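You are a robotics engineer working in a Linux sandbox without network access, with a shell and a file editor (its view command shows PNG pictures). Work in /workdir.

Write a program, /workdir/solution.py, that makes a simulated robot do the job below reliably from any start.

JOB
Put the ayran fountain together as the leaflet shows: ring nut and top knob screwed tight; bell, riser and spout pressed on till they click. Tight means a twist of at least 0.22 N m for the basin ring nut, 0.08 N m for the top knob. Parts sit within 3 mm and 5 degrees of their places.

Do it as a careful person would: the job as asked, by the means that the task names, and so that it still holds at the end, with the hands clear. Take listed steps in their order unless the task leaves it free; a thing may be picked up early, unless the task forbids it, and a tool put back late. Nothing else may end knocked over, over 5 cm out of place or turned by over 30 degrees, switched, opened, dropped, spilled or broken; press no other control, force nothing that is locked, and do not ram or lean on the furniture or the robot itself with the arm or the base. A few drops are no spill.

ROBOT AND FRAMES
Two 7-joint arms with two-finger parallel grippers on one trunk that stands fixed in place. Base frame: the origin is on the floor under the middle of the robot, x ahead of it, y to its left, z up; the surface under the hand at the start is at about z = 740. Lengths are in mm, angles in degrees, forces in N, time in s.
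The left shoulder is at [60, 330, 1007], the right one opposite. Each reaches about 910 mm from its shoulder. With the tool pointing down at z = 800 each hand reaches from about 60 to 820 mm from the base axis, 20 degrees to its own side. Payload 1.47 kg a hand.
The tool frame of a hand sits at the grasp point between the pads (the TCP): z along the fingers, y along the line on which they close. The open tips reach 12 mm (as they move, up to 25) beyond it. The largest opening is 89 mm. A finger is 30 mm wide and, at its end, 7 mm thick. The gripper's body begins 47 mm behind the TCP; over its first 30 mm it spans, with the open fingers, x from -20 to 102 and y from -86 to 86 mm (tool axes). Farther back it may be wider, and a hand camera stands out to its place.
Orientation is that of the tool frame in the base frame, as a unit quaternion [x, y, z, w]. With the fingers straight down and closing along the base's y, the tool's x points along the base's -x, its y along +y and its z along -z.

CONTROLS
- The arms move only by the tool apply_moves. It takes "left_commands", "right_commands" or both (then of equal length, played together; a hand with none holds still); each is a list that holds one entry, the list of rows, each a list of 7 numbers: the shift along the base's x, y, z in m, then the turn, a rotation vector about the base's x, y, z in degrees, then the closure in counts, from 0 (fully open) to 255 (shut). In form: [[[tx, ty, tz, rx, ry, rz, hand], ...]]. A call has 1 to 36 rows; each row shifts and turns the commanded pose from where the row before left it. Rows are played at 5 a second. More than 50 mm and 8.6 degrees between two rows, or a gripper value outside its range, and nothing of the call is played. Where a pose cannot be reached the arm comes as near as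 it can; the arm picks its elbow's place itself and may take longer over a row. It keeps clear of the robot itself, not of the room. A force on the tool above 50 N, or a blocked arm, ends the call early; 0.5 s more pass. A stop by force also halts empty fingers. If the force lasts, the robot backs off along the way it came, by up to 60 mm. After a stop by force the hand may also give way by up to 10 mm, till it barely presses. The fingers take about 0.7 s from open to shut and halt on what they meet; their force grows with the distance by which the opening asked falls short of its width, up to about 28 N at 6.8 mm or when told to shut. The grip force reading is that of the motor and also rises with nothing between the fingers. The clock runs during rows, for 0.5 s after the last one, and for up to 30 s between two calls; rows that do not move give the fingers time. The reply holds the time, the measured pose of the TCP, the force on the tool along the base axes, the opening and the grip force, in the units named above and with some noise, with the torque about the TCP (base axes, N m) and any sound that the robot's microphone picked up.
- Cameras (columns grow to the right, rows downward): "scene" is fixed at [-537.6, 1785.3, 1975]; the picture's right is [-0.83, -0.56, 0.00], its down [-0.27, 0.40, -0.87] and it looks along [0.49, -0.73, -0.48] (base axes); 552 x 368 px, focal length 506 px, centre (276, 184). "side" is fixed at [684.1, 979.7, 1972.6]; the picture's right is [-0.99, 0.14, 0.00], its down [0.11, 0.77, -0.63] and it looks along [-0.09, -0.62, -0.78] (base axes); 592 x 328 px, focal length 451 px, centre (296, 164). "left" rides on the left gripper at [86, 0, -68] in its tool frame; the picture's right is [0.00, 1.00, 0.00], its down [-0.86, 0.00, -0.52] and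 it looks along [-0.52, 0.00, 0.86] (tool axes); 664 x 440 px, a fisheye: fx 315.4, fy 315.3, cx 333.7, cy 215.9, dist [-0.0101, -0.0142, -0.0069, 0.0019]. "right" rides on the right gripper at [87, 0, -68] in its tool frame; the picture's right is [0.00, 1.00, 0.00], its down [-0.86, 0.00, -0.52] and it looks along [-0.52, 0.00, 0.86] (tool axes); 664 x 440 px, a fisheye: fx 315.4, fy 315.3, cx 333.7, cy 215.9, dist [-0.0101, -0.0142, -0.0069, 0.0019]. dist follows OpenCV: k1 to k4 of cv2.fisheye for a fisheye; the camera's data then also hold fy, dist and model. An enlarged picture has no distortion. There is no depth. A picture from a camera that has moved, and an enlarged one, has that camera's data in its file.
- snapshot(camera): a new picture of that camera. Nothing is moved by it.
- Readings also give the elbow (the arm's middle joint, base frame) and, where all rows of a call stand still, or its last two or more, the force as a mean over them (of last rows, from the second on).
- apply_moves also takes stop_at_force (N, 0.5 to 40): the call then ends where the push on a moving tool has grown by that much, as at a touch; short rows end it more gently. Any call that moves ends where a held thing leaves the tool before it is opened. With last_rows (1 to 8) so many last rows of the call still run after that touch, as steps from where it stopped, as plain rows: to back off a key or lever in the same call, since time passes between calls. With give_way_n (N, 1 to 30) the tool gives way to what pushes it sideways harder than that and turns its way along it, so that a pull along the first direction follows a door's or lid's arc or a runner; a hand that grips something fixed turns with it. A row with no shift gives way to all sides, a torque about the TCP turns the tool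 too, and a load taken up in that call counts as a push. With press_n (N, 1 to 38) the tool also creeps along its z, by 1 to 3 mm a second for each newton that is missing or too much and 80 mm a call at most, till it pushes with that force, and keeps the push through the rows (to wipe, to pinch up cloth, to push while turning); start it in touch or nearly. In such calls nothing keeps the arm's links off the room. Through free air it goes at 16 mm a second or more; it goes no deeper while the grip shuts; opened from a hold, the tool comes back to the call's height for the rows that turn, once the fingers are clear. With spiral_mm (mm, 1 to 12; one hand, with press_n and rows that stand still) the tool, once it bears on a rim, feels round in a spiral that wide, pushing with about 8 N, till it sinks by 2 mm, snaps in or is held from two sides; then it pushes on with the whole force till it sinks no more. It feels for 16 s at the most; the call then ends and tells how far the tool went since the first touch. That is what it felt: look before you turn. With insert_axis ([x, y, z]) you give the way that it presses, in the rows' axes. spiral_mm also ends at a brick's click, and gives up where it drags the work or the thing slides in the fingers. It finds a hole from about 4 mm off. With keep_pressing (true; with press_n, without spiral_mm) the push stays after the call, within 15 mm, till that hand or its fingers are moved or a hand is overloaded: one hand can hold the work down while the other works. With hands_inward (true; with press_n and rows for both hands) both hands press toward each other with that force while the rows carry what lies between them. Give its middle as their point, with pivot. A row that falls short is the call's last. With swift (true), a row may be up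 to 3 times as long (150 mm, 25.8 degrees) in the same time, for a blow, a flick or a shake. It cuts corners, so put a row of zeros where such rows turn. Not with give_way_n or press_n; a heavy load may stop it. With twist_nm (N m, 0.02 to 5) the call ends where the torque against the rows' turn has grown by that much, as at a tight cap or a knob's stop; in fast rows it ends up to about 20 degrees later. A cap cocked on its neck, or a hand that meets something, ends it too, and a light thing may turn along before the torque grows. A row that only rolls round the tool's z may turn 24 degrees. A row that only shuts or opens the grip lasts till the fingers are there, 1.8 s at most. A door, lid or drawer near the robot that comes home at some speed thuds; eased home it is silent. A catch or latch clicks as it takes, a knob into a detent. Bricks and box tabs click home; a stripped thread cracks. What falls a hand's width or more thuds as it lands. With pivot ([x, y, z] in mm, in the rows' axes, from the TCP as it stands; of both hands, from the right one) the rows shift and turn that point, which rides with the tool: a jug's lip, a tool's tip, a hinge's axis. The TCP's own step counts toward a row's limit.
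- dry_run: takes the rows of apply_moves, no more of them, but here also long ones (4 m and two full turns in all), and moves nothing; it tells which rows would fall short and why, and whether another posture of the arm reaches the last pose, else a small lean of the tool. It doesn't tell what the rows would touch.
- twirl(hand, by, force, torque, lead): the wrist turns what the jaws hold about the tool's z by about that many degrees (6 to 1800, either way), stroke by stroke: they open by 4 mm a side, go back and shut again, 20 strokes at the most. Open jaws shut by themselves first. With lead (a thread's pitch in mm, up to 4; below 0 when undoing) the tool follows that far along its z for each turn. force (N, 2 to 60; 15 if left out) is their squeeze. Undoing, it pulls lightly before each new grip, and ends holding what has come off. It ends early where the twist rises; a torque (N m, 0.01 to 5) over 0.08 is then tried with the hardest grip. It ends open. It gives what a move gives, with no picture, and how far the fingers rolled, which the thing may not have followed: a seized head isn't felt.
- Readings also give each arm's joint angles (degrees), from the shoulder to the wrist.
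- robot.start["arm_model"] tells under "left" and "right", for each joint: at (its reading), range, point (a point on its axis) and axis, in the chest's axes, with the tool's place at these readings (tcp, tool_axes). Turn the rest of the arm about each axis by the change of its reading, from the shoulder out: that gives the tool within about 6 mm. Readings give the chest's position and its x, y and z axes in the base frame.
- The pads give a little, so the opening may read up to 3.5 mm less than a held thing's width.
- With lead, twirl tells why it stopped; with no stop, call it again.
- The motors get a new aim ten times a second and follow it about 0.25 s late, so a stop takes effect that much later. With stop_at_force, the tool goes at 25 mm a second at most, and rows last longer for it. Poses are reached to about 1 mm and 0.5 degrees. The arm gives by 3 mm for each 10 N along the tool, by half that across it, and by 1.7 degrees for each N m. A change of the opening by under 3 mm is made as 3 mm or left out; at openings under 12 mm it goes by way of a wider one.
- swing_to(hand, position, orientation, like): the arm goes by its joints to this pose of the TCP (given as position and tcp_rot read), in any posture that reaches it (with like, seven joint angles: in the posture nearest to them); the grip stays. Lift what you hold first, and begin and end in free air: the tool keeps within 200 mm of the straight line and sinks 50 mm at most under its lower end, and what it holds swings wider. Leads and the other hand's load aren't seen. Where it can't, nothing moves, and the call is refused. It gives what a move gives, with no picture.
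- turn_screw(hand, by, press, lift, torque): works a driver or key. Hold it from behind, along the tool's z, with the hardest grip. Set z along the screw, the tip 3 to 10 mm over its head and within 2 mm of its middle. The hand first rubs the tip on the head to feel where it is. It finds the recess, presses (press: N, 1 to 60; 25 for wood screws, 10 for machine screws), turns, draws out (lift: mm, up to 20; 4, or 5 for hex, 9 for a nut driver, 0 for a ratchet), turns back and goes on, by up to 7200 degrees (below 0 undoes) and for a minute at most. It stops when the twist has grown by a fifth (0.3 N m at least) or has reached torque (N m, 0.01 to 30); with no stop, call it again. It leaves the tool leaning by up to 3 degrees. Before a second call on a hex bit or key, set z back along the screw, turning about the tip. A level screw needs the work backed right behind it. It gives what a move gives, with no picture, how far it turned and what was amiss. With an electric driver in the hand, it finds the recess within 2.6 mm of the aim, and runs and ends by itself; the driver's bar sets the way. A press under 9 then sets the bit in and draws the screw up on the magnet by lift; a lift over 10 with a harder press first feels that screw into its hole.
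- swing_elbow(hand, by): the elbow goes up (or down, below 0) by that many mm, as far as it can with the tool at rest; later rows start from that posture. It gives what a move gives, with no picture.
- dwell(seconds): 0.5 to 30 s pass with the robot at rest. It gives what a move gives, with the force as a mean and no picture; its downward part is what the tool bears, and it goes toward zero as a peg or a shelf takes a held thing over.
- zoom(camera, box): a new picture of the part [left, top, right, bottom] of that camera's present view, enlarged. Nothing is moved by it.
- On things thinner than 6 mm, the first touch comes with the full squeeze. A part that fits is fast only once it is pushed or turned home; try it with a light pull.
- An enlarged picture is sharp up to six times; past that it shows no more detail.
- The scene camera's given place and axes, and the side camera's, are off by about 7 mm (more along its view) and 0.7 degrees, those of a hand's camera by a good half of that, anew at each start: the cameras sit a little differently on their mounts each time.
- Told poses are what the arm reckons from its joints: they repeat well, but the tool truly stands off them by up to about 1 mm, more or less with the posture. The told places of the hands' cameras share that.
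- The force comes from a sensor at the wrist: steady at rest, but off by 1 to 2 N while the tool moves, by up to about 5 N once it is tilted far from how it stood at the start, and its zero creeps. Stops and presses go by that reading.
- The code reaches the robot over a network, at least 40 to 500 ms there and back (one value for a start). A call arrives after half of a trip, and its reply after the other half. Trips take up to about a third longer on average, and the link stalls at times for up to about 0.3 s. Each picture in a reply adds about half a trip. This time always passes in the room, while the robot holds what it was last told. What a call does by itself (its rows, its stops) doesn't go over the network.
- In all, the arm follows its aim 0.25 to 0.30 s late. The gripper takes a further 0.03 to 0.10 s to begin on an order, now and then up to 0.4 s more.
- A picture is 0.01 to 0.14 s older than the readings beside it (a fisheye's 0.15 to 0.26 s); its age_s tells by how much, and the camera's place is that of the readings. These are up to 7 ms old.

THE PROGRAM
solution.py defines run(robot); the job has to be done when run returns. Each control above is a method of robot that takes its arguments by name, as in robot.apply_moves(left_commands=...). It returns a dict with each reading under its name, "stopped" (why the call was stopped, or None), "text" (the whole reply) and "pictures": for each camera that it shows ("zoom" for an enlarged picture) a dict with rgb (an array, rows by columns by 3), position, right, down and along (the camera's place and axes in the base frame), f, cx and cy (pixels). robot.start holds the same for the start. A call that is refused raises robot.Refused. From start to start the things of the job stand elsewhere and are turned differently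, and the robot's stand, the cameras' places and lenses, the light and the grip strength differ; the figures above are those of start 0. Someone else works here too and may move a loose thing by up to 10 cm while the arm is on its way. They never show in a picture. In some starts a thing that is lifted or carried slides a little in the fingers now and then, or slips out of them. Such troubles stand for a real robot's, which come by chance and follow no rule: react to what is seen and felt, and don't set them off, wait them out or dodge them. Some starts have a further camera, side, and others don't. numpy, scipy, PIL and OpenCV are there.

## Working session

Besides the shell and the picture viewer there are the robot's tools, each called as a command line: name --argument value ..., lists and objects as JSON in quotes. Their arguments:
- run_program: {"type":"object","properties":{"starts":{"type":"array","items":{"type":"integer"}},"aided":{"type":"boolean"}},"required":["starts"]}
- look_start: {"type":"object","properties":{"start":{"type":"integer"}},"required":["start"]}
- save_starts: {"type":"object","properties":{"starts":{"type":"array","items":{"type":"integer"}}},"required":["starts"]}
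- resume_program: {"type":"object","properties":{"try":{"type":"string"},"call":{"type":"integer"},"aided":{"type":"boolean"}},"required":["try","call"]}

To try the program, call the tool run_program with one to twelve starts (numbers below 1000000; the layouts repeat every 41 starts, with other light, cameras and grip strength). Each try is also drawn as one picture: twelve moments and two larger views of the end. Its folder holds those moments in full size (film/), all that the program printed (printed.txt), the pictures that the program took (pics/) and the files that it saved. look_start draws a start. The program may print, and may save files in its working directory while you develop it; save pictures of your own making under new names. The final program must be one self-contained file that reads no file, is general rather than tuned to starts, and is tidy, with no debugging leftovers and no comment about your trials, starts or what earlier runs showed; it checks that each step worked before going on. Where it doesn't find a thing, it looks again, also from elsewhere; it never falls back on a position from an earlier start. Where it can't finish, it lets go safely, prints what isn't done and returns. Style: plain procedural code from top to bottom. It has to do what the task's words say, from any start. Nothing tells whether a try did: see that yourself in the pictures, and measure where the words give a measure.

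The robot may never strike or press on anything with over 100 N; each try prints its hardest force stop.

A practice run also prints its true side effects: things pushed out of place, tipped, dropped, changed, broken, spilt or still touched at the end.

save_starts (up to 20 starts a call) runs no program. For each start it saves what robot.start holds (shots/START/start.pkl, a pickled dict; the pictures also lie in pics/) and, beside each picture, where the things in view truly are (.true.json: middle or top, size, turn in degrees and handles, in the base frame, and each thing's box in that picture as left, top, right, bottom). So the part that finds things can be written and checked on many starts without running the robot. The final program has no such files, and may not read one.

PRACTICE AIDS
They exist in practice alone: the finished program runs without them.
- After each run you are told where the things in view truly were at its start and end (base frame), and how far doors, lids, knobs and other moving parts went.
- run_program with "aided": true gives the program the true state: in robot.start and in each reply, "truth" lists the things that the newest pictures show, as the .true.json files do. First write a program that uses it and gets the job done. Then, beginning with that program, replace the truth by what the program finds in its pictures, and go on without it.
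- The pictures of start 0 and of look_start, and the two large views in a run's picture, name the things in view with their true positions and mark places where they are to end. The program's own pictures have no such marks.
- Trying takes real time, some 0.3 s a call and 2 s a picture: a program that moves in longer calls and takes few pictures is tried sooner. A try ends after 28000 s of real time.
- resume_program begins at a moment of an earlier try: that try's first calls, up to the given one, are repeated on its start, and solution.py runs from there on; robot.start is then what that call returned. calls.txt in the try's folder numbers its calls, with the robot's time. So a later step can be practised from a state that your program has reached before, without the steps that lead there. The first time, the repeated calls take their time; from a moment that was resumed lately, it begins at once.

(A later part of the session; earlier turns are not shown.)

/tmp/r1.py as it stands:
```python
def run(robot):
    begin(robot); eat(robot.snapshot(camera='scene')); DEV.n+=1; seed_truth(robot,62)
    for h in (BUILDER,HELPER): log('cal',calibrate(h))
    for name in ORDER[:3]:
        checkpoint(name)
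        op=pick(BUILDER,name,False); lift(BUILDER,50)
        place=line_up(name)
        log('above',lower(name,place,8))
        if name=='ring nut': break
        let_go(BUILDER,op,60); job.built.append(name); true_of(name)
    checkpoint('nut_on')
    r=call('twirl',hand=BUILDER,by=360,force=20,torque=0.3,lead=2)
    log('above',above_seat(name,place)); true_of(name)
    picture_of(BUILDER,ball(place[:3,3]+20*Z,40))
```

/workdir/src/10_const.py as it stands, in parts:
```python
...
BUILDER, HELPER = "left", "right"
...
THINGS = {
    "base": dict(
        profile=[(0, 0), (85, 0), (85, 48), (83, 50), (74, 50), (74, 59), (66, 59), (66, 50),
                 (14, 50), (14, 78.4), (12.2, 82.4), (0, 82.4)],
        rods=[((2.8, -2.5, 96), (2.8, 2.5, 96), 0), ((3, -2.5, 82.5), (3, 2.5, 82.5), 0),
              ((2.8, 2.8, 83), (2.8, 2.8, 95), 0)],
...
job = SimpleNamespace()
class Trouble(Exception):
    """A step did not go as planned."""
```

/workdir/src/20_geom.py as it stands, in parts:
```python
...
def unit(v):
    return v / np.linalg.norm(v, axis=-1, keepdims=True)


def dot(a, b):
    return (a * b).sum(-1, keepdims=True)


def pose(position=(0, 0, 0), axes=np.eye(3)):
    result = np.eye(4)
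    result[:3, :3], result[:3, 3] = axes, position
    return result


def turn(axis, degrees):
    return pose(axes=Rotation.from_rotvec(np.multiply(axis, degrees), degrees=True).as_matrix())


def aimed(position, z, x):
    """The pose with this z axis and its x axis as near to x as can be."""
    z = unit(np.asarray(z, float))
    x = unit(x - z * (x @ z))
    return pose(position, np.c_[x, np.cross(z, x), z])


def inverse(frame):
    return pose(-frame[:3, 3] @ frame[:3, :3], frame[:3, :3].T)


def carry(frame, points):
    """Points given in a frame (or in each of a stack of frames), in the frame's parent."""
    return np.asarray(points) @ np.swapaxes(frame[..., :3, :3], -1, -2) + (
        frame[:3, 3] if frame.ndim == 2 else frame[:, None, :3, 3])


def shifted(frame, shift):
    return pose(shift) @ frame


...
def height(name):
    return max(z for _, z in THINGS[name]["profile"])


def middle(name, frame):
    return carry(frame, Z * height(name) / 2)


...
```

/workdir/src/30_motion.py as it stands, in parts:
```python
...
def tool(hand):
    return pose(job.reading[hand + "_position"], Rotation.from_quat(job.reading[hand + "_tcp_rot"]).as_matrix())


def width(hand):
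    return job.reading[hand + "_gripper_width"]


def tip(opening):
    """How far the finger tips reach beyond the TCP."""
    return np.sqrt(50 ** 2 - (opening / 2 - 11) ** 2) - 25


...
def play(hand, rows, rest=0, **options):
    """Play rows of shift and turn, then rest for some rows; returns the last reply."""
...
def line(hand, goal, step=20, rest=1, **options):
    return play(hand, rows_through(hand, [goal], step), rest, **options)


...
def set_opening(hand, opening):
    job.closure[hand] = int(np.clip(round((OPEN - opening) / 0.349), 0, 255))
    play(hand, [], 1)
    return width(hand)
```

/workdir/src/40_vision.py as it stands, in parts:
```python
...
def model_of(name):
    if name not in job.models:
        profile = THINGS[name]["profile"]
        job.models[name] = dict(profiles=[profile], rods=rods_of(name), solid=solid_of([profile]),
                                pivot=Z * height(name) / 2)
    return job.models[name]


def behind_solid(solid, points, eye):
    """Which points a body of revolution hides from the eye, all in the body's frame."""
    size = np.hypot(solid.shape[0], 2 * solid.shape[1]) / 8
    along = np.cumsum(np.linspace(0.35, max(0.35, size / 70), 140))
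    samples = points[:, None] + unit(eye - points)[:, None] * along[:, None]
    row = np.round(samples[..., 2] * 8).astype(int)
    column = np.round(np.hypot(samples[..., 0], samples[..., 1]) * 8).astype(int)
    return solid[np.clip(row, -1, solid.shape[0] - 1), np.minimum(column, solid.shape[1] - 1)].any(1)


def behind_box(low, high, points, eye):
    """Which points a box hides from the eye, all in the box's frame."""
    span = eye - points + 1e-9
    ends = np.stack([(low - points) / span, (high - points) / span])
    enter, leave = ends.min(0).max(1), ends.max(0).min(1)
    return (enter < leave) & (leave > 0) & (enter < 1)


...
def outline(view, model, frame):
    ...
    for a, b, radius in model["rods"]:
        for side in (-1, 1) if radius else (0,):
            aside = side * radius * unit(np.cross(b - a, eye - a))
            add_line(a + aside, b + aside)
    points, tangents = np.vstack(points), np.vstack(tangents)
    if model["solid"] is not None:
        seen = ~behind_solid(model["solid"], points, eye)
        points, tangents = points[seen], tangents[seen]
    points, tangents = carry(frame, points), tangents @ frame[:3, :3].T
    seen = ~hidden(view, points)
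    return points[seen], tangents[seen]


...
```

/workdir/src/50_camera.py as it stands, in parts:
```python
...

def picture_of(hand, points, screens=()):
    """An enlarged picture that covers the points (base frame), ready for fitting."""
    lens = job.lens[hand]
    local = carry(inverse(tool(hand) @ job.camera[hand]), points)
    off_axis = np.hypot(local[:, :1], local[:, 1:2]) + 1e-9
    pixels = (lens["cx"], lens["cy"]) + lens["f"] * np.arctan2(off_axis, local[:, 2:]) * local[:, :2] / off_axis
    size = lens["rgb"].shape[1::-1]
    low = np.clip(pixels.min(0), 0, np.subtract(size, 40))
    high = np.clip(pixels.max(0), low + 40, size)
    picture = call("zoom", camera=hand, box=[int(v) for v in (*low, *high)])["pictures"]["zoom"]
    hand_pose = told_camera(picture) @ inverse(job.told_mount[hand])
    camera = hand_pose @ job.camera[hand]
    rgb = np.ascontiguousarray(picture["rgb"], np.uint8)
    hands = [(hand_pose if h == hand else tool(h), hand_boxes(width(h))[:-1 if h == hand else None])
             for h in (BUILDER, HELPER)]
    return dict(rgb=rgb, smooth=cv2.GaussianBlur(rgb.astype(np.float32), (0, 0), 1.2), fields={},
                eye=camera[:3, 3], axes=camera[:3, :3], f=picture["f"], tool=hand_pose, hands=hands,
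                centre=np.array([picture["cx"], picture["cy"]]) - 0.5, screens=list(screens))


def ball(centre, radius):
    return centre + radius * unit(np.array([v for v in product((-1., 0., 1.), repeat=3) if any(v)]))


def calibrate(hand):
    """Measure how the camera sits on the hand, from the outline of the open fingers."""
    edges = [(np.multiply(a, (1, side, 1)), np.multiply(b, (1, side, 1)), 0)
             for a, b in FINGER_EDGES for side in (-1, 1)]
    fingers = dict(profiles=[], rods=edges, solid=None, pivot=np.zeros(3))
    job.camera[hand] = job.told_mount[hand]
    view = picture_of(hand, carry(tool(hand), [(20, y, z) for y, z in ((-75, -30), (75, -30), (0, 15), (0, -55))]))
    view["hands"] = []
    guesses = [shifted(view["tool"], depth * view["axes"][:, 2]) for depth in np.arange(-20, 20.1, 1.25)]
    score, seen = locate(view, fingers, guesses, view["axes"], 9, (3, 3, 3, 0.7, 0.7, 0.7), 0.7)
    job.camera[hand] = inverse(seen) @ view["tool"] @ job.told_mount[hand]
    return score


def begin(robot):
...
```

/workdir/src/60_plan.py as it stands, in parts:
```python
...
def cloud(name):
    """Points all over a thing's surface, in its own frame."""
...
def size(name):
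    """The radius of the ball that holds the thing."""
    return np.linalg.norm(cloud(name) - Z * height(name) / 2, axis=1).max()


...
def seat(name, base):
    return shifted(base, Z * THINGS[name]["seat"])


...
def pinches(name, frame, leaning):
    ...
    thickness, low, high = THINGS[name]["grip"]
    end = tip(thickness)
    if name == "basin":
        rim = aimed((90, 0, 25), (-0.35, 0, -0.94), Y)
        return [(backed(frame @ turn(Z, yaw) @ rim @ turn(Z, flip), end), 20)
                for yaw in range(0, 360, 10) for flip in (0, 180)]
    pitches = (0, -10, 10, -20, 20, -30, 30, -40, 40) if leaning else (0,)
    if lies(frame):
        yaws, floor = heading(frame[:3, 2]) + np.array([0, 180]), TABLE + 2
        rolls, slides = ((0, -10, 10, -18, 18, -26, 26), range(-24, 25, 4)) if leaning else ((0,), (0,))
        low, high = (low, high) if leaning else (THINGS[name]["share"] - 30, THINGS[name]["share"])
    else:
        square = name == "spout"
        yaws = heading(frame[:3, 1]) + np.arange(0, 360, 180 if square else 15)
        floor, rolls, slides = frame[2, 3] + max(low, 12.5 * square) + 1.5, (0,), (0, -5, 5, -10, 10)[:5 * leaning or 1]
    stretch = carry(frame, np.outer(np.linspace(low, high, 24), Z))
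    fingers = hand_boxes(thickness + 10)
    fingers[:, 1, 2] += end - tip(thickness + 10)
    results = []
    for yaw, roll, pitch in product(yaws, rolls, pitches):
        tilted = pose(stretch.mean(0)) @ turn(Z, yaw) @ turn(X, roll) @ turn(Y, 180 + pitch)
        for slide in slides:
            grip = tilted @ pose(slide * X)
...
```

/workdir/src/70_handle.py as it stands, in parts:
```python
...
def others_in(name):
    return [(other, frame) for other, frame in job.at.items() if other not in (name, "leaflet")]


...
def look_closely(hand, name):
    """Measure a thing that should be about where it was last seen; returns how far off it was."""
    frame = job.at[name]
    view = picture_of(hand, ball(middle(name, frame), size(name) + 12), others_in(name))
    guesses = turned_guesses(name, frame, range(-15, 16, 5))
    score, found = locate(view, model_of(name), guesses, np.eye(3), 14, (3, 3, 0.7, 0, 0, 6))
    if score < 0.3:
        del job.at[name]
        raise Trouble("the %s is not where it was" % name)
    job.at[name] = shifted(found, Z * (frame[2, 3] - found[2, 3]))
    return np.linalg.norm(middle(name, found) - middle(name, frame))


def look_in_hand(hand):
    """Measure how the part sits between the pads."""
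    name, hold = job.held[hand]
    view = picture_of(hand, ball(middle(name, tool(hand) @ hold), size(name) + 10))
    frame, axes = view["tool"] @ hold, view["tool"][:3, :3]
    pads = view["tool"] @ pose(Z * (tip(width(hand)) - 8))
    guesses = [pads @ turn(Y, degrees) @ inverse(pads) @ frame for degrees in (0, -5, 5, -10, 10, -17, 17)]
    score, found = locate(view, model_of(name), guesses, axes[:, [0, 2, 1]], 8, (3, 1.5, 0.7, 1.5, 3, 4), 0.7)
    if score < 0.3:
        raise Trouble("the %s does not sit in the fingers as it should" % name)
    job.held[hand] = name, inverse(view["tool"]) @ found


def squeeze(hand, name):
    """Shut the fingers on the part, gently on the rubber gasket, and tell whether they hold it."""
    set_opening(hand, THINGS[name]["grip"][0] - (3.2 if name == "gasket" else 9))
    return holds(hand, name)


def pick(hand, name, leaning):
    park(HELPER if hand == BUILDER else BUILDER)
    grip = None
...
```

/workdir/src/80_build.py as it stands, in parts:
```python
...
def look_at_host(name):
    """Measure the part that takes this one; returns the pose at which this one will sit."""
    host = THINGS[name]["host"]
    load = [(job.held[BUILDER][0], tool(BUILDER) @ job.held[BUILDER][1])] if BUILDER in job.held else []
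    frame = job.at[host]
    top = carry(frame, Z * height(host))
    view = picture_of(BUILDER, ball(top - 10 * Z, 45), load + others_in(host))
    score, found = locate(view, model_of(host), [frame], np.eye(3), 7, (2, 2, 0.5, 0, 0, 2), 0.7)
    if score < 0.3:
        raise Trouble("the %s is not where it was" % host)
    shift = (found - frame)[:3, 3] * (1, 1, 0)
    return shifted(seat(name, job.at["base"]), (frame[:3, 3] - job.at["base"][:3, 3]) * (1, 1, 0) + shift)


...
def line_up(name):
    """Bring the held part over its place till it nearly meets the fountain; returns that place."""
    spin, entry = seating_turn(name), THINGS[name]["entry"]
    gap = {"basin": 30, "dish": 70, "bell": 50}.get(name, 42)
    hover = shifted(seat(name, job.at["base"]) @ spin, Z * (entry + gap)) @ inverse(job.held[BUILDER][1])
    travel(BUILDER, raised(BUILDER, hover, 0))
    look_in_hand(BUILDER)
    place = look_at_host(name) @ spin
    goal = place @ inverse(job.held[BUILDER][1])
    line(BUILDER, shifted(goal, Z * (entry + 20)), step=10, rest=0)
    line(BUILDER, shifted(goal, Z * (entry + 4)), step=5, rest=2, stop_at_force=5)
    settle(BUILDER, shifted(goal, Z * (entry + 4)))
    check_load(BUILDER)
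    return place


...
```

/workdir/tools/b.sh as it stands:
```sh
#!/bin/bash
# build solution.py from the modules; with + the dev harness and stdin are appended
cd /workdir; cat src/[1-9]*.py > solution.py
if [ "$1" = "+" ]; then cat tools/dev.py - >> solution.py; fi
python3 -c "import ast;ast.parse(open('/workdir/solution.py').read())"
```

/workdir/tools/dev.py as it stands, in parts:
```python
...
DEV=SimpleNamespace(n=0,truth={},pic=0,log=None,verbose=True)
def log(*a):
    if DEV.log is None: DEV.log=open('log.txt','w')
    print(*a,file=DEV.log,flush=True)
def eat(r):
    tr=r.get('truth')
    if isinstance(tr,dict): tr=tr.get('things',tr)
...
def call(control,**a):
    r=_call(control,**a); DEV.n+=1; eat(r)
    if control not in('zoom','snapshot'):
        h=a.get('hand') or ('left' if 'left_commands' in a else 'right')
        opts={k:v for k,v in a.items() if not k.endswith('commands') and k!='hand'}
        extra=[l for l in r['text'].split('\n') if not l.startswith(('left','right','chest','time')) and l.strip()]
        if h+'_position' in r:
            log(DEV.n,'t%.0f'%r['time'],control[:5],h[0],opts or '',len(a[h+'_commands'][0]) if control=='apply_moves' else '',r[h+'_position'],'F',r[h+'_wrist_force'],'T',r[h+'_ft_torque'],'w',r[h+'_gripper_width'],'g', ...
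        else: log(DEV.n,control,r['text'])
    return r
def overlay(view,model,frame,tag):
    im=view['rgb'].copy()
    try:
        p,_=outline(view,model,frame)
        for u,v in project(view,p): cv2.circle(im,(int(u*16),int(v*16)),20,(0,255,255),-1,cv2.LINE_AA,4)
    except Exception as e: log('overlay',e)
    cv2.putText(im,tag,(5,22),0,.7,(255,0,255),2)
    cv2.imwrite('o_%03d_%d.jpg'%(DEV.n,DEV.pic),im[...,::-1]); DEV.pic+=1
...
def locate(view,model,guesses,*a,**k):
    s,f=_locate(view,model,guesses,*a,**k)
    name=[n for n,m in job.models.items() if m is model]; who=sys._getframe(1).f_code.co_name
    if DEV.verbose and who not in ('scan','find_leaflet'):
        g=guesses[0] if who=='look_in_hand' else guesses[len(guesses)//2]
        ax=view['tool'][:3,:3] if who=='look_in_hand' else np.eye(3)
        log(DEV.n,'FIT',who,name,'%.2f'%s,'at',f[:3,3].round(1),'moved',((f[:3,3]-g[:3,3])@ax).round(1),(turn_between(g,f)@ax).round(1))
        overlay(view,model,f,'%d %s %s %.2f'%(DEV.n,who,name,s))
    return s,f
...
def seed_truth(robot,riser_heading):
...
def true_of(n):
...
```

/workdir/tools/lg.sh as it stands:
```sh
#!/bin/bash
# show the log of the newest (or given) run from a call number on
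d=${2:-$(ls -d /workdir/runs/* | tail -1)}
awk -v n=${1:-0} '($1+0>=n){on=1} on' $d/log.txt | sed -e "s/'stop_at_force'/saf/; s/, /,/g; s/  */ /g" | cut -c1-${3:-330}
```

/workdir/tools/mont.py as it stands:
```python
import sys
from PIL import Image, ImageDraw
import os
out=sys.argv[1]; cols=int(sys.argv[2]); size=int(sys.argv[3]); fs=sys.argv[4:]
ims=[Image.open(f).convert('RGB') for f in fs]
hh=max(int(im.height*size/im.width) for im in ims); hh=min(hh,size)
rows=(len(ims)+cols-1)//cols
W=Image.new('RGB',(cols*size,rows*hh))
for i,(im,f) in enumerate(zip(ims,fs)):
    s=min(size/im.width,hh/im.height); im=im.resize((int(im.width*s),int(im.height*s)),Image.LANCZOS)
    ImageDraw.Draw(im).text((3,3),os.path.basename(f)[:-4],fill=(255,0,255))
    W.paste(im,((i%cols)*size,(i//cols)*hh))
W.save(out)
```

```bash
cd /workdir && tools/lg.sh 13
```

```text
13 t25 apply l 1 [372.2,208.3,764.0] F [-0.1,0.1,1.1] T [-0.01,0.0,0.0] w 48.9 g 9.5 | 
14 t26 apply l 7 [372.1,208.2,794.8] F [-0.3,0.1,-0.2] T [-0.02,-0.02,0.0] w 48.9 g 0.0 | stopped in row 4 (left hand): the held thing left the tool; the commanded pose is now the measured one ['stopped in row 4 (left hand): the held thing left the tool; the commanded pose is now the measured one']
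```

```bash
cd /workdir && tools/b.sh + <<'E'
def run(robot):
    begin(robot); eat(robot.snapshot(camera='scene')); DEV.n+=1; seed_truth(robot,62)
    for h in (BUILDER,HELPER): log('cal',calibrate(h))
    name='gasket'
    op=pick(BUILDER,name,False); low=tool(BUILDER)
    for ask in (48.8,48.8,46,43,48.8,30):
        set_opening(BUILDER,ask); play(BUILDER,[],3)
        r=line(BUILDER,shifted(low,50*Z),step=10); true_of(name)
        picture_of(BUILDER,ball(tool(BUILDER)[:3,3]-20*Z,45))
        if r['stopped']: set_opening(BUILDER,72)
        line(BUILDER,low,step=5,stop_at_force=5); set_opening(BUILDER,72)
E
```

```text
(no output)
```

run_program --starts '[17]' --aided true

```text
start 17: the program ran to its end; ended at 76 s after 55 calls; force stops 0; side effects: none; picture: runs/014_start17/film.png
truly, at the start (base frame, mm): fountain base middle [586.0, 87.0, 788.0], turned 4.0 degrees; basin gasket middle [370.0, 210.0, 744.0], turned 40.0 degrees; copper basin middle [705.0, 463.0, 770.0], turned 84.0 degrees; pump impeller middle [672.0, 218.0, 749.0], turned 66.0 degrees; foam dish middle [726.0, -220.0, 756.0], turned -28.0 degrees; basin ring nut middle [376.0, 350.0, 748.0], turned 160.0 degrees; pump bell middle [553.0, -66.0, 770.0], turned -89.0 degrees; riser tube middle [559.0, -167.0, 753.0], turned -62.0 degrees; twin spout middle [447.0, -119.0, 754.0], turned -63.0 degrees; top knob middle [428.0, 121.0, 751.0], turned -144.0 degrees; tube stand middle [655.0, -75.0, 751.0], turned -90.0 degrees
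truly, at the end (base frame, mm): fountain base middle [586.0, 87.0, 788.0], turned 4.0 degrees; basin gasket middle [370.0, 209.0, 744.0], turned 39.0 degrees; copper basin middle [705.0, 463.0, 770.0], turned 84.0 degrees; pump impeller middle [672.0, 218.0, 749.0], turned 66.0 degrees; foam dish middle [726.0, -220.0, 756.0], turned -28.0 degrees; basin ring nut middle [376.0, 350.0, 748.0], turned 160.0 degrees; pump bell middle [553.0, -66.0, 770.0], turned -89.0 degrees; riser tube middle [559.0, -167.0, 753.0], turned -62.0 degrees; twin spout middle [447.0, -119.0, 754.0], turned -63.0 degrees; top knob middle [428.0, 121.0, 751.0], turned -144.0 degrees; tube stand middle [655.0, -75.0, 751.0], turned -90.0 degrees
```

```bash
cd /workdir && tools/lg.sh 13 "" 150; d=$(ls -d runs/* | tail -1); python3 tools/mont.py /tmp/m.png 3 400 $(ls $d/pics/*zoom.png | tail -6)
```

```text
13 t25 apply l 1 [372.5,207.9,764.9] F [-1.1,0.8,3.7] T [0.01,0.03,0.0] w 48.9 g 9.8 | 
14 t26 apply l 1 [372.2,208.1,763.9] F [-0.1,0.1,-0.2] T [0.0,-0.01,0.01] w 50.0 g 3.1 | stopped in row 1 (left hand): the held thing left the tool; t
15 t27 apply l 3 [372.4,208.1,764.0] F [0.1,0.0,-0.3] T [0.01,0.02,0.0] w 50.0 g 3.4 | 
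16 t29 apply l 7 [372.4,208.6,814.7] F [0.1,0.1,-0.3] T [-0.03,0.02,0.0] w 50.0 g 3.4 | 
TRUE gasket [370.0,210.0,795.0] yaw 40.0 tilt 0 [791.0,800.0]
19 t32 apply l {saf: 5} 11 [372.3,207.5,764.9] F [0.0,0.3,-0.2] T [-0.04,0.0,0.0] w 50.0 g 3.5 | 
20 t33 apply l 1 [372.5,207.6,764.9] F [0.0,0.3,0.1] T [-0.04,0.0,0.0] w 71.5 g 0.0 | 
21 t34 apply l 1 [372.5,207.5,765.2] F [-0.4,0.2,1.1] T [-0.02,-0.01,-0.01] w 50.0 g 3.2 | 
22 t35 apply l 3 [372.5,207.5,765.2] F [-0.2,0.2,1.2] T [-0.03,0.0,0.0] w 50.0 g 4.2 | 
23 t37 apply l 6 [372.7,208.4,814.8] F [-0.1,0.1,-0.2] T [-0.01,0.0,0.0] w 50.0 g 2.7 | 
TRUE gasket [370.0,210.0,794.0] yaw 39.0 tilt 0 [789.0,798.0]
26 t40 apply l {saf: 5} 11 [372.3,206.8,765.1] F [0.3,1.4,2.6] T [0.0,0.01,0.0] w 50.4 g 3.6 | 
27 t42 apply l 1 [372.2,207.1,763.9] F [0.0,0.1,0.1] T [-0.02,0.0,0.01] w 72.0 g 0.1 | 
28 t43 apply l 1 [372.3,207.1,764.3] F [-0.2,0.2,0.9] T [0.0,0.0,0.01] w 48.0 g 8.4 | 
29 t44 apply l 3 [372.3,207.1,764.3] F [-0.1,0.2,0.8] T [-0.01,0.0,0.01] w 48.0 g 7.8 | 
30 t46 apply l 7 [372.3,207.9,815.0] F [-0.1,0.2,0.0] T [-0.03,0.0,0.01] w 48.0 g 8.3 | 
TRUE gasket [370.0,209.0,795.0] yaw 39.0 tilt 0 [790.0,800.0]
33 t50 apply l {saf: 5} 12 [372.4,207.5,764.3] F [-0.1,0.2,0.5] T [-0.02,0.02,0.0] w 48.0 g 7.7 | 
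34 t51 apply l 1 [372.4,207.5,764.3] F [0.0,0.1,0.1] T [-0.01,0.01,0.01] w 72.4 g 0.1 | 
35 t52 apply l 1 [372.6,207.3,765.1] F [-1.4,1.0,3.9] T [-0.06,0.03,-0.01] w 46.1 g 12.8 | 
36 t53 apply l 3 [372.6,207.3,765.0] F [-1.4,0.9,3.4] T [-0.02,0.0,0.0] w 46.3 g 11.5 | 
37 t55 apply l 6 [372.7,208.1,814.1] F [-0.1,0.0,-0.3] T [0.01,-0.01,0.0] w 46.3 g 10.9 | 
TRUE gasket [370.0,209.0,793.0] yaw 39.0 tilt 0 [789.0,798.0]
40 t58 apply l {saf: 5} 11 [372.5,208.1,765.6] F [0.0,0.2,0.1] T [-0.03,0.0,0.01] w 46.3 g 11.3 | 
41 t59 apply l 1 [372.5,208.0,765.6] F [-0.1,0.2,0.1] T [-0.03,-0.01,0.01] w 72.8 g 0.1 | 
42 t60 apply l 1 [372.5,208.0,765.8] F [-0.2,0.3,0.7] T [0.0,0.0,0.02] w 50.0 g 3.3 | 
43 t61 apply l 3 [372.5,208.0,765.7] F [-0.2,0.3,0.8] T [-0.01,0.0,0.01] w 50.0 g 3.3 | 
44 t63 apply l 6 [372.1,208.2,814.2] F [0.0,-0.2,-0.2] T [0.03,0.01,0.0] w 50.0 g 3.4 | 
TRUE gasket [370.0,209.0,793.0] yaw 39.0 tilt 1 [788.0,798.0]
47 t66 apply l {saf: 5} 11 [372.1,207.9,765.5] F [0.7,0.6,1.2] T [0.07,-0.02,0.0] w 50.4 g 3.3 | 
48 t67 apply l 1 [372.1,207.8,764.7] F [-0.1,0.0,0.1] T [-0.01,0.0,0.0] w 72.0 g 0.0 | 
49 t68 apply l 1 [372.2,207.8,765.7] F [-0.8,1.2,3.3] T [-0.06,0.05,-0.01] w 42.0 g 27.8 | 
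50 t69 apply l 3 [372.2,207.8,765.8] F [-0.7,1.3,3.2] T [-0.06,0.06,0.0] w 41.6 g 28.2 | 
51 t71 apply l 6 [372.5,207.7,814.1] F [-0.2,0.0,-0.4] T [0.0,-0.02,0.0] w 41.2 g 28.0 | 
TRUE gasket [370.0,209.0,793.0] yaw 39.0 tilt 0 [788.0,797.0]
54 t74 apply l {saf: 5} 11 [372.6,207.6,765.8] F [0.0,0.1,0.1] T [-0.01,-0.01,0.01] w 41.2 g 28.4 | stopped in row 11 (left hand): the force on the to
55 t76 apply l 1 [372.6,207.7,765.8] F [0.0,0.1,-0.1] T [0.0,0.01,0.02] w 72.4 g 0.1 | 
```

View /tmp/m.png

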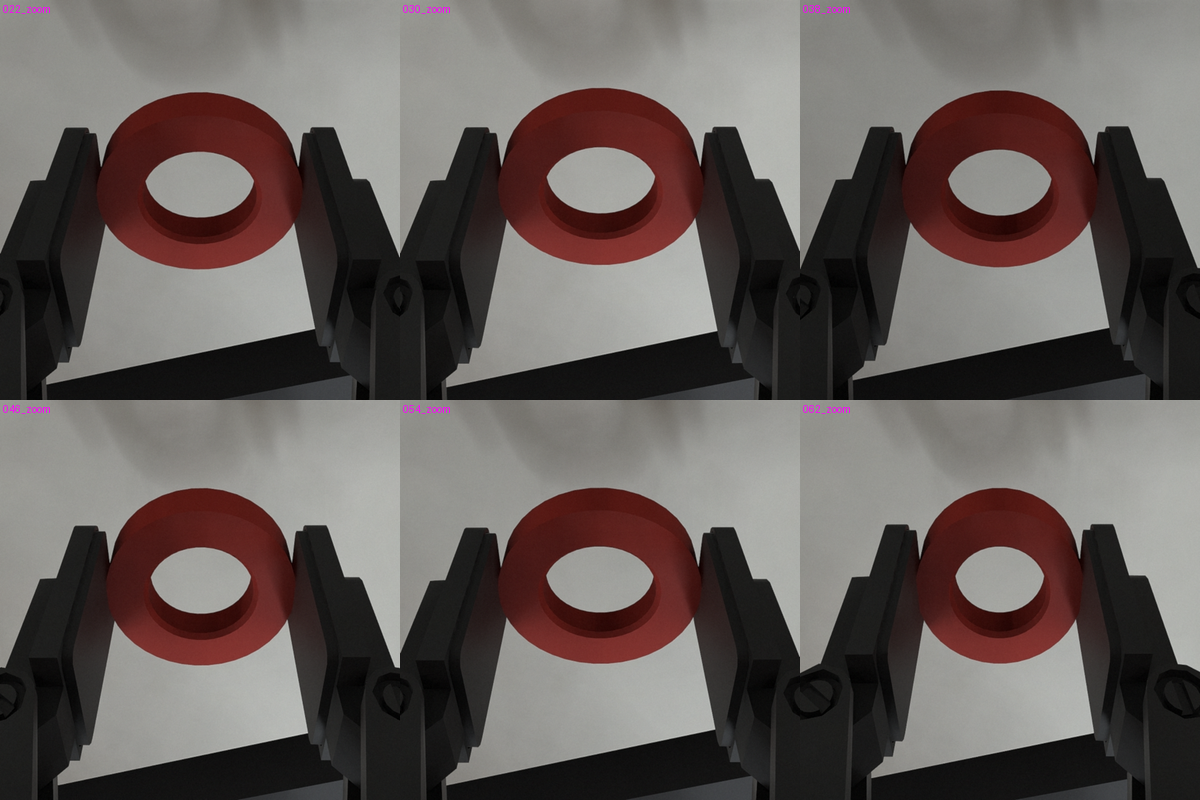

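```bash
cd /workdir && python3 - <<'E'
p='src/70_handle.py'; s=open(p).read()
s=s.replace('''else 9))
    return holds''','''else 9))
    play(hand, [], 3)
    return holds''').replace("(3.2 if name","(3.6 if name")
open(p,'w').write(s)
p='src/60_plan.py'; s=open(p).read()
s=s.replace("TABLE + 2\n","TABLE + 2.5\n").replace("12.5 * square) + 1.5","12.5 * square) + 2.2")
open(p,'w').write(s)
E
tools/b.sh + < /tmp/r1.py
```

```text
(no output)
```

run_program --starts '[17]' --aided true

```text
start 17: the program crashed; ended at 63 s after 36 calls; force stops 0; side effects: af basin is still touched; picture: runs/015_start17/film.png
truly, at the start (base frame, mm): fountain base middle [586.0, 87.0, 788.0], turned 4.0 degrees; basin gasket middle [370.0, 210.0, 744.0], turned 40.0 degrees; copper basin middle [705.0, 463.0, 770.0], turned 84.0 degrees; pump impeller middle [672.0, 218.0, 749.0], turned 66.0 degrees; foam dish middle [726.0, -220.0, 756.0], turned -28.0 degrees; basin ring nut middle [376.0, 350.0, 748.0], turned 160.0 degrees; pump bell middle [553.0, -66.0, 770.0], turned -89.0 degrees; riser tube middle [559.0, -167.0, 753.0], turned -62.0 degrees; twin spout middle [447.0, -119.0, 754.0], turned -63.0 degrees; top knob middle [428.0, 121.0, 751.0], turned -144.0 degrees; tube stand middle [655.0, -75.0, 751.0], turned -90.0 degrees
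truly, at the end (base frame, mm): fountain base middle [586.0, 87.0, 788.0], turned 4.0 degrees; basin gasket middle [591.0, 86.0, 818.0], turned 43.0 degrees; copper basin middle [586.0, 90.0, 880.0], turned 49.0 degrees; pump impeller middle [672.0, 218.0, 749.0], turned 66.0 degrees; foam dish middle [726.0, -220.0, 756.0], turned -28.0 degrees; basin ring nut middle [376.0, 350.0, 748.0], turned 160.0 degrees; pump bell middle [553.0, -66.0, 770.0], turned -89.0 degrees; riser tube middle [559.0, -167.0, 753.0], turned -62.0 degrees; twin spout middle [447.0, -119.0, 754.0], turned -63.0 degrees; top knob middle [428.0, 121.0, 751.0], turned -144.0 degrees; leaflet middle [872.0, 110.0, 873.0], turned -83.0 degrees; tube stand middle [655.0, -75.0, 751.0], turned -90.0 degrees
Traceback (most recent call last):
  File "solution.py", line 964, in run
    place=line_up(name)
  File "solution.py", line 882, in line_up
    place = look_at_host(name) @ spin
            ~~~~~~~~~~~~^^^^^^
  File "solution.py", line 852, in look_at_host
    raise Trouble("the %s is not where it was" % host)
<run_path>.Trouble: the base is not where it was
```

```bash
cd /workdir && tools/lg.sh 13; d=$(ls -d runs/* | tail -1); python3 tools/mont.py /tmp/m.png 4 390 $(ls $d/o_* | tail -n +4) $(ls $d/pics/*zoom.png | tail -1)
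```

```text
13 t25 apply l 1 [371.9,208.2,764.6] F [-0.3,0.2,0.2] T [0.0,-0.02,0.0] w 49.1 g 4.7 | 
14 t26 apply l 3 [371.9,208.2,764.6] F [-0.3,0.0,0.3] T [0.02,-0.02,0.0] w 49.1 g 4.9 | 
15 t28 apply l 7 [372.0,208.3,814.8] F [-0.2,0.0,-0.1] T [0.0,-0.03,0.01] w 49.1 g 4.5 | 
16 t32 apply l 15 [585.1,86.4,888.9] F [-0.1,0.0,-0.3] T [0.0,-0.01,0.01] w 49.1 g 4.7 | 
17 FIT look_in_hand ['gasket'] 0.72 at [580.4 88.8 858.9] moved [-7.8 -0.1 5.1] [ 0. -3.2 0. ]
18 FIT look_at_host ['base'] 0.54 at [588.1 85.9 739.5] moved [ 2.1 -1.1 -0.5] [-0. -0. 0.9]
19 t34 apply l 2 [593.4,84.3,872.8] F [-0.1,0.1,0.1] T [-0.01,-0.01,0.0] w 49.1 g 4.7 | 
20 t36 apply l {saf: 5} 6 [593.1,83.2,855.9] F [0.0,0.1,-0.1] T [-0.01,0.0,0.01] w 51.7 g 10.4 | 
21 t38 apply l {saf: 8} 15 [594.2,82.8,842.2] F [-0.1,0.4,0.7] T [-0.03,0.01,0.01] w 51.9 g 13.3 | stopped in row 8 (left hand): the force on the tool changed by as much as was asked; the commanded pose now lies on the row's line,as far along as the tool got ["stopped in row 8 (left hand): the force on the tool changed by as muc
above 22.053396966254013
22 t39 apply l 1 [593.7,83.4,842.0] F [0.1,0.2,0.2] T [-0.02,0.01,0.01] w 72.4 g 0.0 | 
23 t41 apply l 7 [590.3,84.7,901.7] F [0.0,0.0,0.1] T [0.0,0.01,0.0] w 72.4 g 0.1 | 
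TRUE gasket [591.0,86.0,818.0] yaw 43.0 tilt 41 [791.0,845.0]
== checkpoint basin call 24
25 t42 apply l 1 [590.5,84.7,901.8] F [-0.2,0.1,0.2] T [-0.01,-0.03,0.01] w 23.9 g 0.1 | 
26 t48 apply l 22 [622.5,549.3,844.3] F [-0.1,0.0,0.1] T [0.01,0.0,0.01] w 23.9 g 0.0 | 
27 FIT look_closely ['basin'] 0.87 at [707.2 461.4 739.9] moved [ 2.2 -1.6 -0.1] [-0. -0. -0.]
28 t49 apply l 1 [622.5,549.2,844.4] F [0.0,0.0,0.0] T [0.0,0.02,0.01] w 23.9 g 0.0 | 
29 t50 apply l 3 [627.5,543.1,829.7] F [-0.1,0.2,0.0] T [-0.03,0.0,0.02] w 23.9 g 0.1 | 
30 t52 apply l {saf: 6} 10 [639.6,532.0,787.2] F [0.0,-0.1,0.1] T [0.01,0.02,0.02] w 23.9 g 0.0 | 
31 t54 apply l 1 [640.1,531.7,788.1] F [1.0,-1.5,1.8] T [-0.43,-0.57,-0.07] w 5.2 g 27.1 | 
32 t55 apply l 3 [639.9,532.0,788.1] F [1.0,-1.6,1.9] T [-0.46,-0.61,-0.09] w 5.2 g 26.9 | 
33 t57 apply l 7 [639.1,532.4,836.6] F [0.0,0.1,-4.2] T [0.26,0.27,0.01] w 5.2 g 27.3 | 
34 t63 apply l 24 [571.5,183.9,900.2] F [-0.2,0.0,-4.2] T [0.39,0.05,0.02] w 5.2 g 27.4 | 
35 FIT look_in_hand ['basin'] 0.75 at [586.3 84.4 845.4] moved [-2.8 -0.6 7.3] [ 0.2 -0. -0. ]
36 FIT look_at_host ['base'] 0.00 at [589.2 86.3 740. ] moved [ 3.1 -0.7 0. ] [0. 0. 0.]
```

View /tmp/m.png

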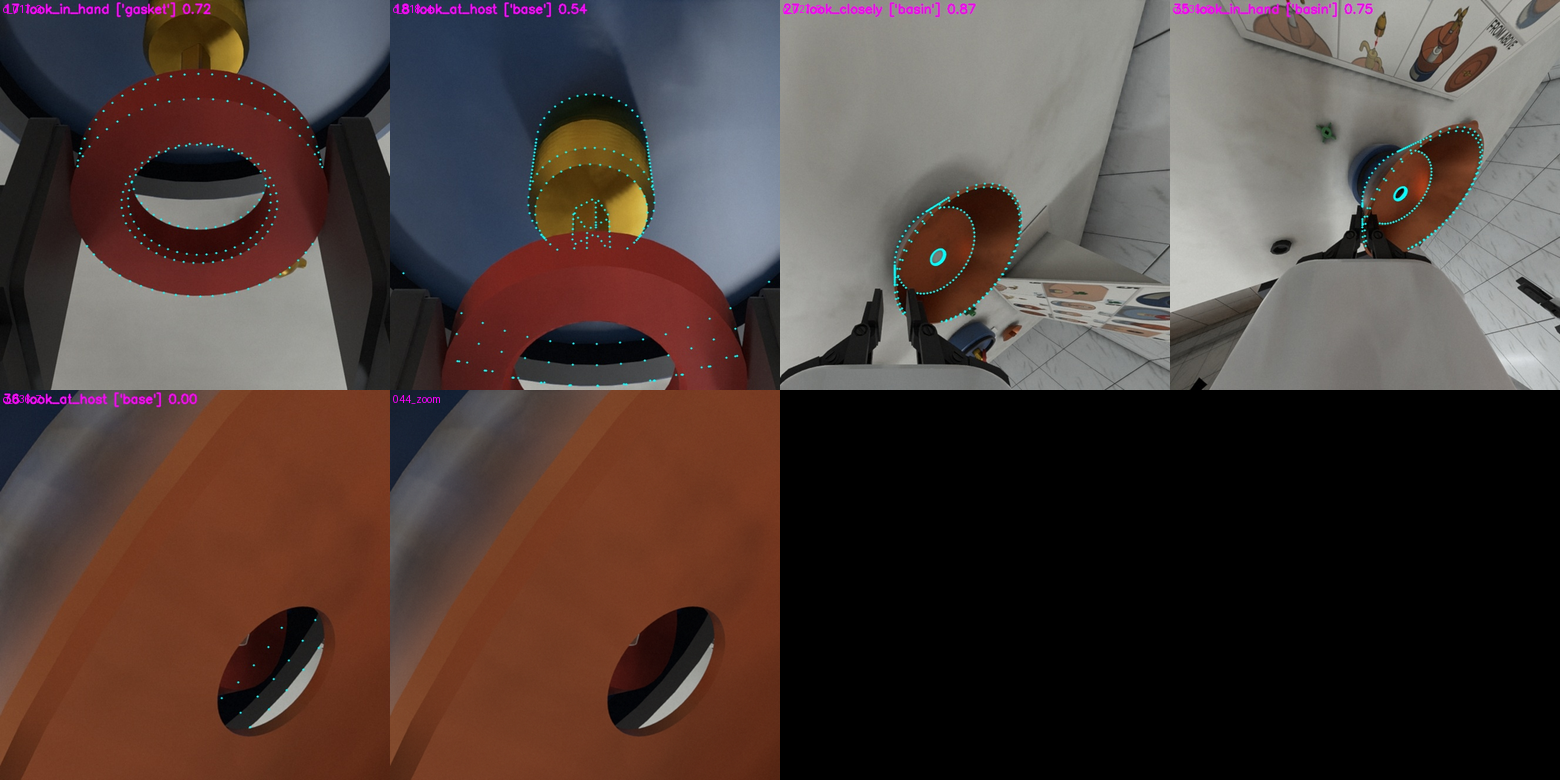

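```bash
cd /workdir && python3 - <<'E'
p='src/40_vision.py'; s=open(p).read()
a=s.index('def behind_solid'); b=s.index('def behind_box')
s=s[:a]+'''def behind_solid(solid, points, eye):
    """Which points a body of revolution hides from the eye, all in the body's frame."""
    top, radius = np.array(solid.shape) / 8
    bound, rays = np.hypot(top / 2, radius), unit(eye - points)
    nearest = dot(Z * top / 2 - points, rays)
    result = np.linalg.norm(points + rays * nearest - Z * top / 2, axis=1) < bound
    along = np.maximum(nearest[result] - bound, 0) + np.cumsum(np.linspace(0.35, max(0.35, bound / 35), 140))
    samples = points[result, None] + rays[result, None] * along[..., None]
    row = np.round(samples[..., 2] * 8).astype(int)
    column = np.round(np.hypot(samples[..., 0], samples[..., 1]) * 8).astype(int)
    result[result] = solid[np.clip(row, -1, solid.shape[0] - 1), np.minimum(column, solid.shape[1] - 1)].any(1)
    return result


'''+s[b:]
s=s.replace('''    points, tangents = carry(frame, points), tangents @ frame[:3, :3].T
''','''    points, tangents = carry(frame, points * model.get("squash", 1)), tangents @ frame[:3, :3].T
''')
open(p,'w').write(s)
p='src/50_camera.py'; s=open(p).read()
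s=s.replace('def picture_of(hand, points, screens=()):','def picture_of(hand, points, margin, screens=()):')
s=s.replace('covers the points (base frame), ready','covers the points (base frame) and a margin round them, ready')
s=s.replace('''    low = np.clip(pixels.min(0), 0, np.subtract(size, 40))
    high = np.clip(pixels.max(0), low + 40, size)
''','''    border = lens["f"] * margin / np.linalg.norm(local, axis=1, keepdims=True)
    low = np.clip((pixels - border).min(0), 0, np.subtract(size, 40))
    high = np.clip((pixels + border).max(0), low + 40, size)
''')
a=s.index('def ball'); b=s.index('def calibrate')
s=s[:a]+s[b:]
s=s.replace("(0, 15), (0, -55))]))","(0, 15), (0, -55))]), 0)")
open(p,'w').write(s)
p='src/70_handle.py'; s=open(p).read()
s=s.replace("ball(middle(name, frame), size(name) + 12), others_in(name))","carry(frame, cloud(name)), 14, others_in(name))")
a=s.index('def look_in_hand'); b=s.index('def squeeze')
s=s[:a]+'''def look_in_hand(hand):
    """Measure how the part sits between the pads."""
    name, hold = job.held[hand]
    model, spread = model_of(name), (3, 1.5, 0.5, 1.5, 3, 4)
    if name == "gasket":
        hold = aimed(hold[:3, 3], hold[:3, 2], X)
        model = dict(model, squash=(1, width(hand) / THINGS[name]["grip"][0], 1))
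    if name == "basin":
        spread = (3, 3, 3, 3, 3, 3)
    view = picture_of(hand, carry(tool(hand) @ hold, cloud(name)), 10)
    frame, axes = view["tool"] @ hold, view["tool"][:3, :3]
    pads = view["tool"] @ pose(Z * (tip(width(hand)) - 8))
    guesses = [pads @ turn(X if name == "basin" else Y, degrees) @ inverse(pads) @ frame
               for degrees in (0, -2, 2, -5, 5, -10, 10, -17, 17)]
    score, found = locate(view, model, guesses, axes[:, [0, 2, 1]], 8, spread, 0.7)
    if score < 0.3:
        raise Trouble("the %s does not sit in the fingers as it should" % name)
    job.held[hand] = name, inverse(view["tool"]) @ found


'''+s[b:]
open(p,'w').write(s)
p='src/80_build.py'; s=open(p).read()
s=s.replace('''    top = carry(frame, Z * height(host))
    view = picture_of(BUILDER, ball(top - 10 * Z, 45), load + others_in(host))
''','''    near_top = np.linalg.norm(cloud(host) - Z * height(host), axis=1) < (200 if name in ("gasket", "basin") else 45)
    view = picture_of(BUILDER, carry(frame, cloud(host)[near_top]), 10, load + others_in(host))
''')
s=s.replace('''    gap = {"basin": 30, "dish": 70, "bell": 50}.get(name, 42)
    hover = shifted(seat(name, job.at["base"]) @ spin, Z * (entry + gap)) @ inverse(job.held[BUILDER][1])
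''','''    aside = {"basin": 140, "dish": 50}.get(name, 25)
    hover = shifted(seat(name, job.at["base"]) @ spin, Z * (entry + 38)) @ inverse(job.held[BUILDER][1])
    hover = shifted(hover, -aside * hover[:3, 0])
''')
s=s.replace('''    line(BUILDER, shifted(goal, Z * (entry + 20)), step=10, rest=0)
''','''    line(BUILDER, shifted(goal, Z * (entry + 25)), step=12)
''')
open(p,'w').write(s)
E
sed -i 's/picture_of(BUILDER,ball(place\[:3,3\]+20\*Z,40))/picture_of(BUILDER,[place[:3,3]+20*Z],40)/; s/place=line_up(name)/true_of(name); place=line_up(name)/' /tmp/r1.py
tools/b.sh + < /tmp/r1.py
cat > tools/ov.sh <<'E'
#!/bin/bash
# montage of the newest run's overlays from a call number on
d=${4:-$(ls -d /workdir/runs/* | tail -1)}
python3 /workdir/tools/mont.py /tmp/m.png ${2:-4} ${3:-390} $(ls $d/o_* | awk -F'/o_' -v n=${1:-0} '($2+0>=n)')
E
chmod +x tools/ov.sh
python3 - <<'E'
p='/workdir/tools/dev.py'; s=open(p).read()
s=s.replace("r['stopped'] or '',extra or '')","' / '.join(extra).replace('the force on the tool changed by as much as was asked','TOUCH').replace(\"; the commanded pose now lies on the row's line, as far along as the tool got\",'').replace('; the commanded pose is now the measured one',''))")
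s=s.replace("cv2.putText(im,tag,(5,22)","cv2.putText(im,tag,(5,650)")
s=s.replace("if m is model]","if m['solid'] is model['solid']]")
open(p,'w').write(s)
E
tools/b.sh + < /tmp/r1.py
```

```text
(no output)
```

run_program --starts '[17]' --aided true

```text
start 17: the program ran to its end; ended at 136 s after 69 calls; force stops 0; side effects: none; picture: runs/016_start17/film.png
truly, at the start (base frame, mm): fountain base middle [586.0, 87.0, 788.0], turned 4.0 degrees; basin gasket middle [370.0, 210.0, 744.0], turned 40.0 degrees; copper basin middle [705.0, 463.0, 770.0], turned 84.0 degrees; pump impeller middle [672.0, 218.0, 749.0], turned 66.0 degrees; foam dish middle [726.0, -220.0, 756.0], turned -28.0 degrees; basin ring nut middle [376.0, 350.0, 748.0], turned 160.0 degrees; pump bell middle [553.0, -66.0, 770.0], turned -89.0 degrees; riser tube middle [559.0, -167.0, 753.0], turned -62.0 degrees; twin spout middle [447.0, -119.0, 754.0], turned -63.0 degrees; top knob middle [428.0, 121.0, 751.0], turned -144.0 degrees; tube stand middle [655.0, -75.0, 751.0], turned -90.0 degrees
truly, at the end (base frame, mm): fountain base middle [586.0, 87.0, 788.0], turned 4.0 degrees; basin gasket middle [586.0, 88.0, 794.0], turned 98.0 degrees; copper basin middle [587.0, 87.0, 829.0], turned 48.0 degrees; pump impeller middle [672.0, 218.0, 749.0], turned 66.0 degrees; foam dish middle [726.0, -220.0, 756.0], turned -28.0 degrees; basin ring nut middle [590.0, 86.0, 822.0], turned 122.0 degrees; pump bell middle [553.0, -66.0, 770.0], turned -89.0 degrees; riser tube middle [559.0, -167.0, 753.0], turned -62.0 degrees; twin spout middle [447.0, -119.0, 754.0], turned -63.0 degrees; top knob middle [428.0, 121.0, 751.0], turned -144.0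 degrees; tube stand middle [655.0, -75.0, 751.0], turned -90.0 degrees; leaflet middle [872.0, 110.0, 873.0], turned -83.0 degrees
```

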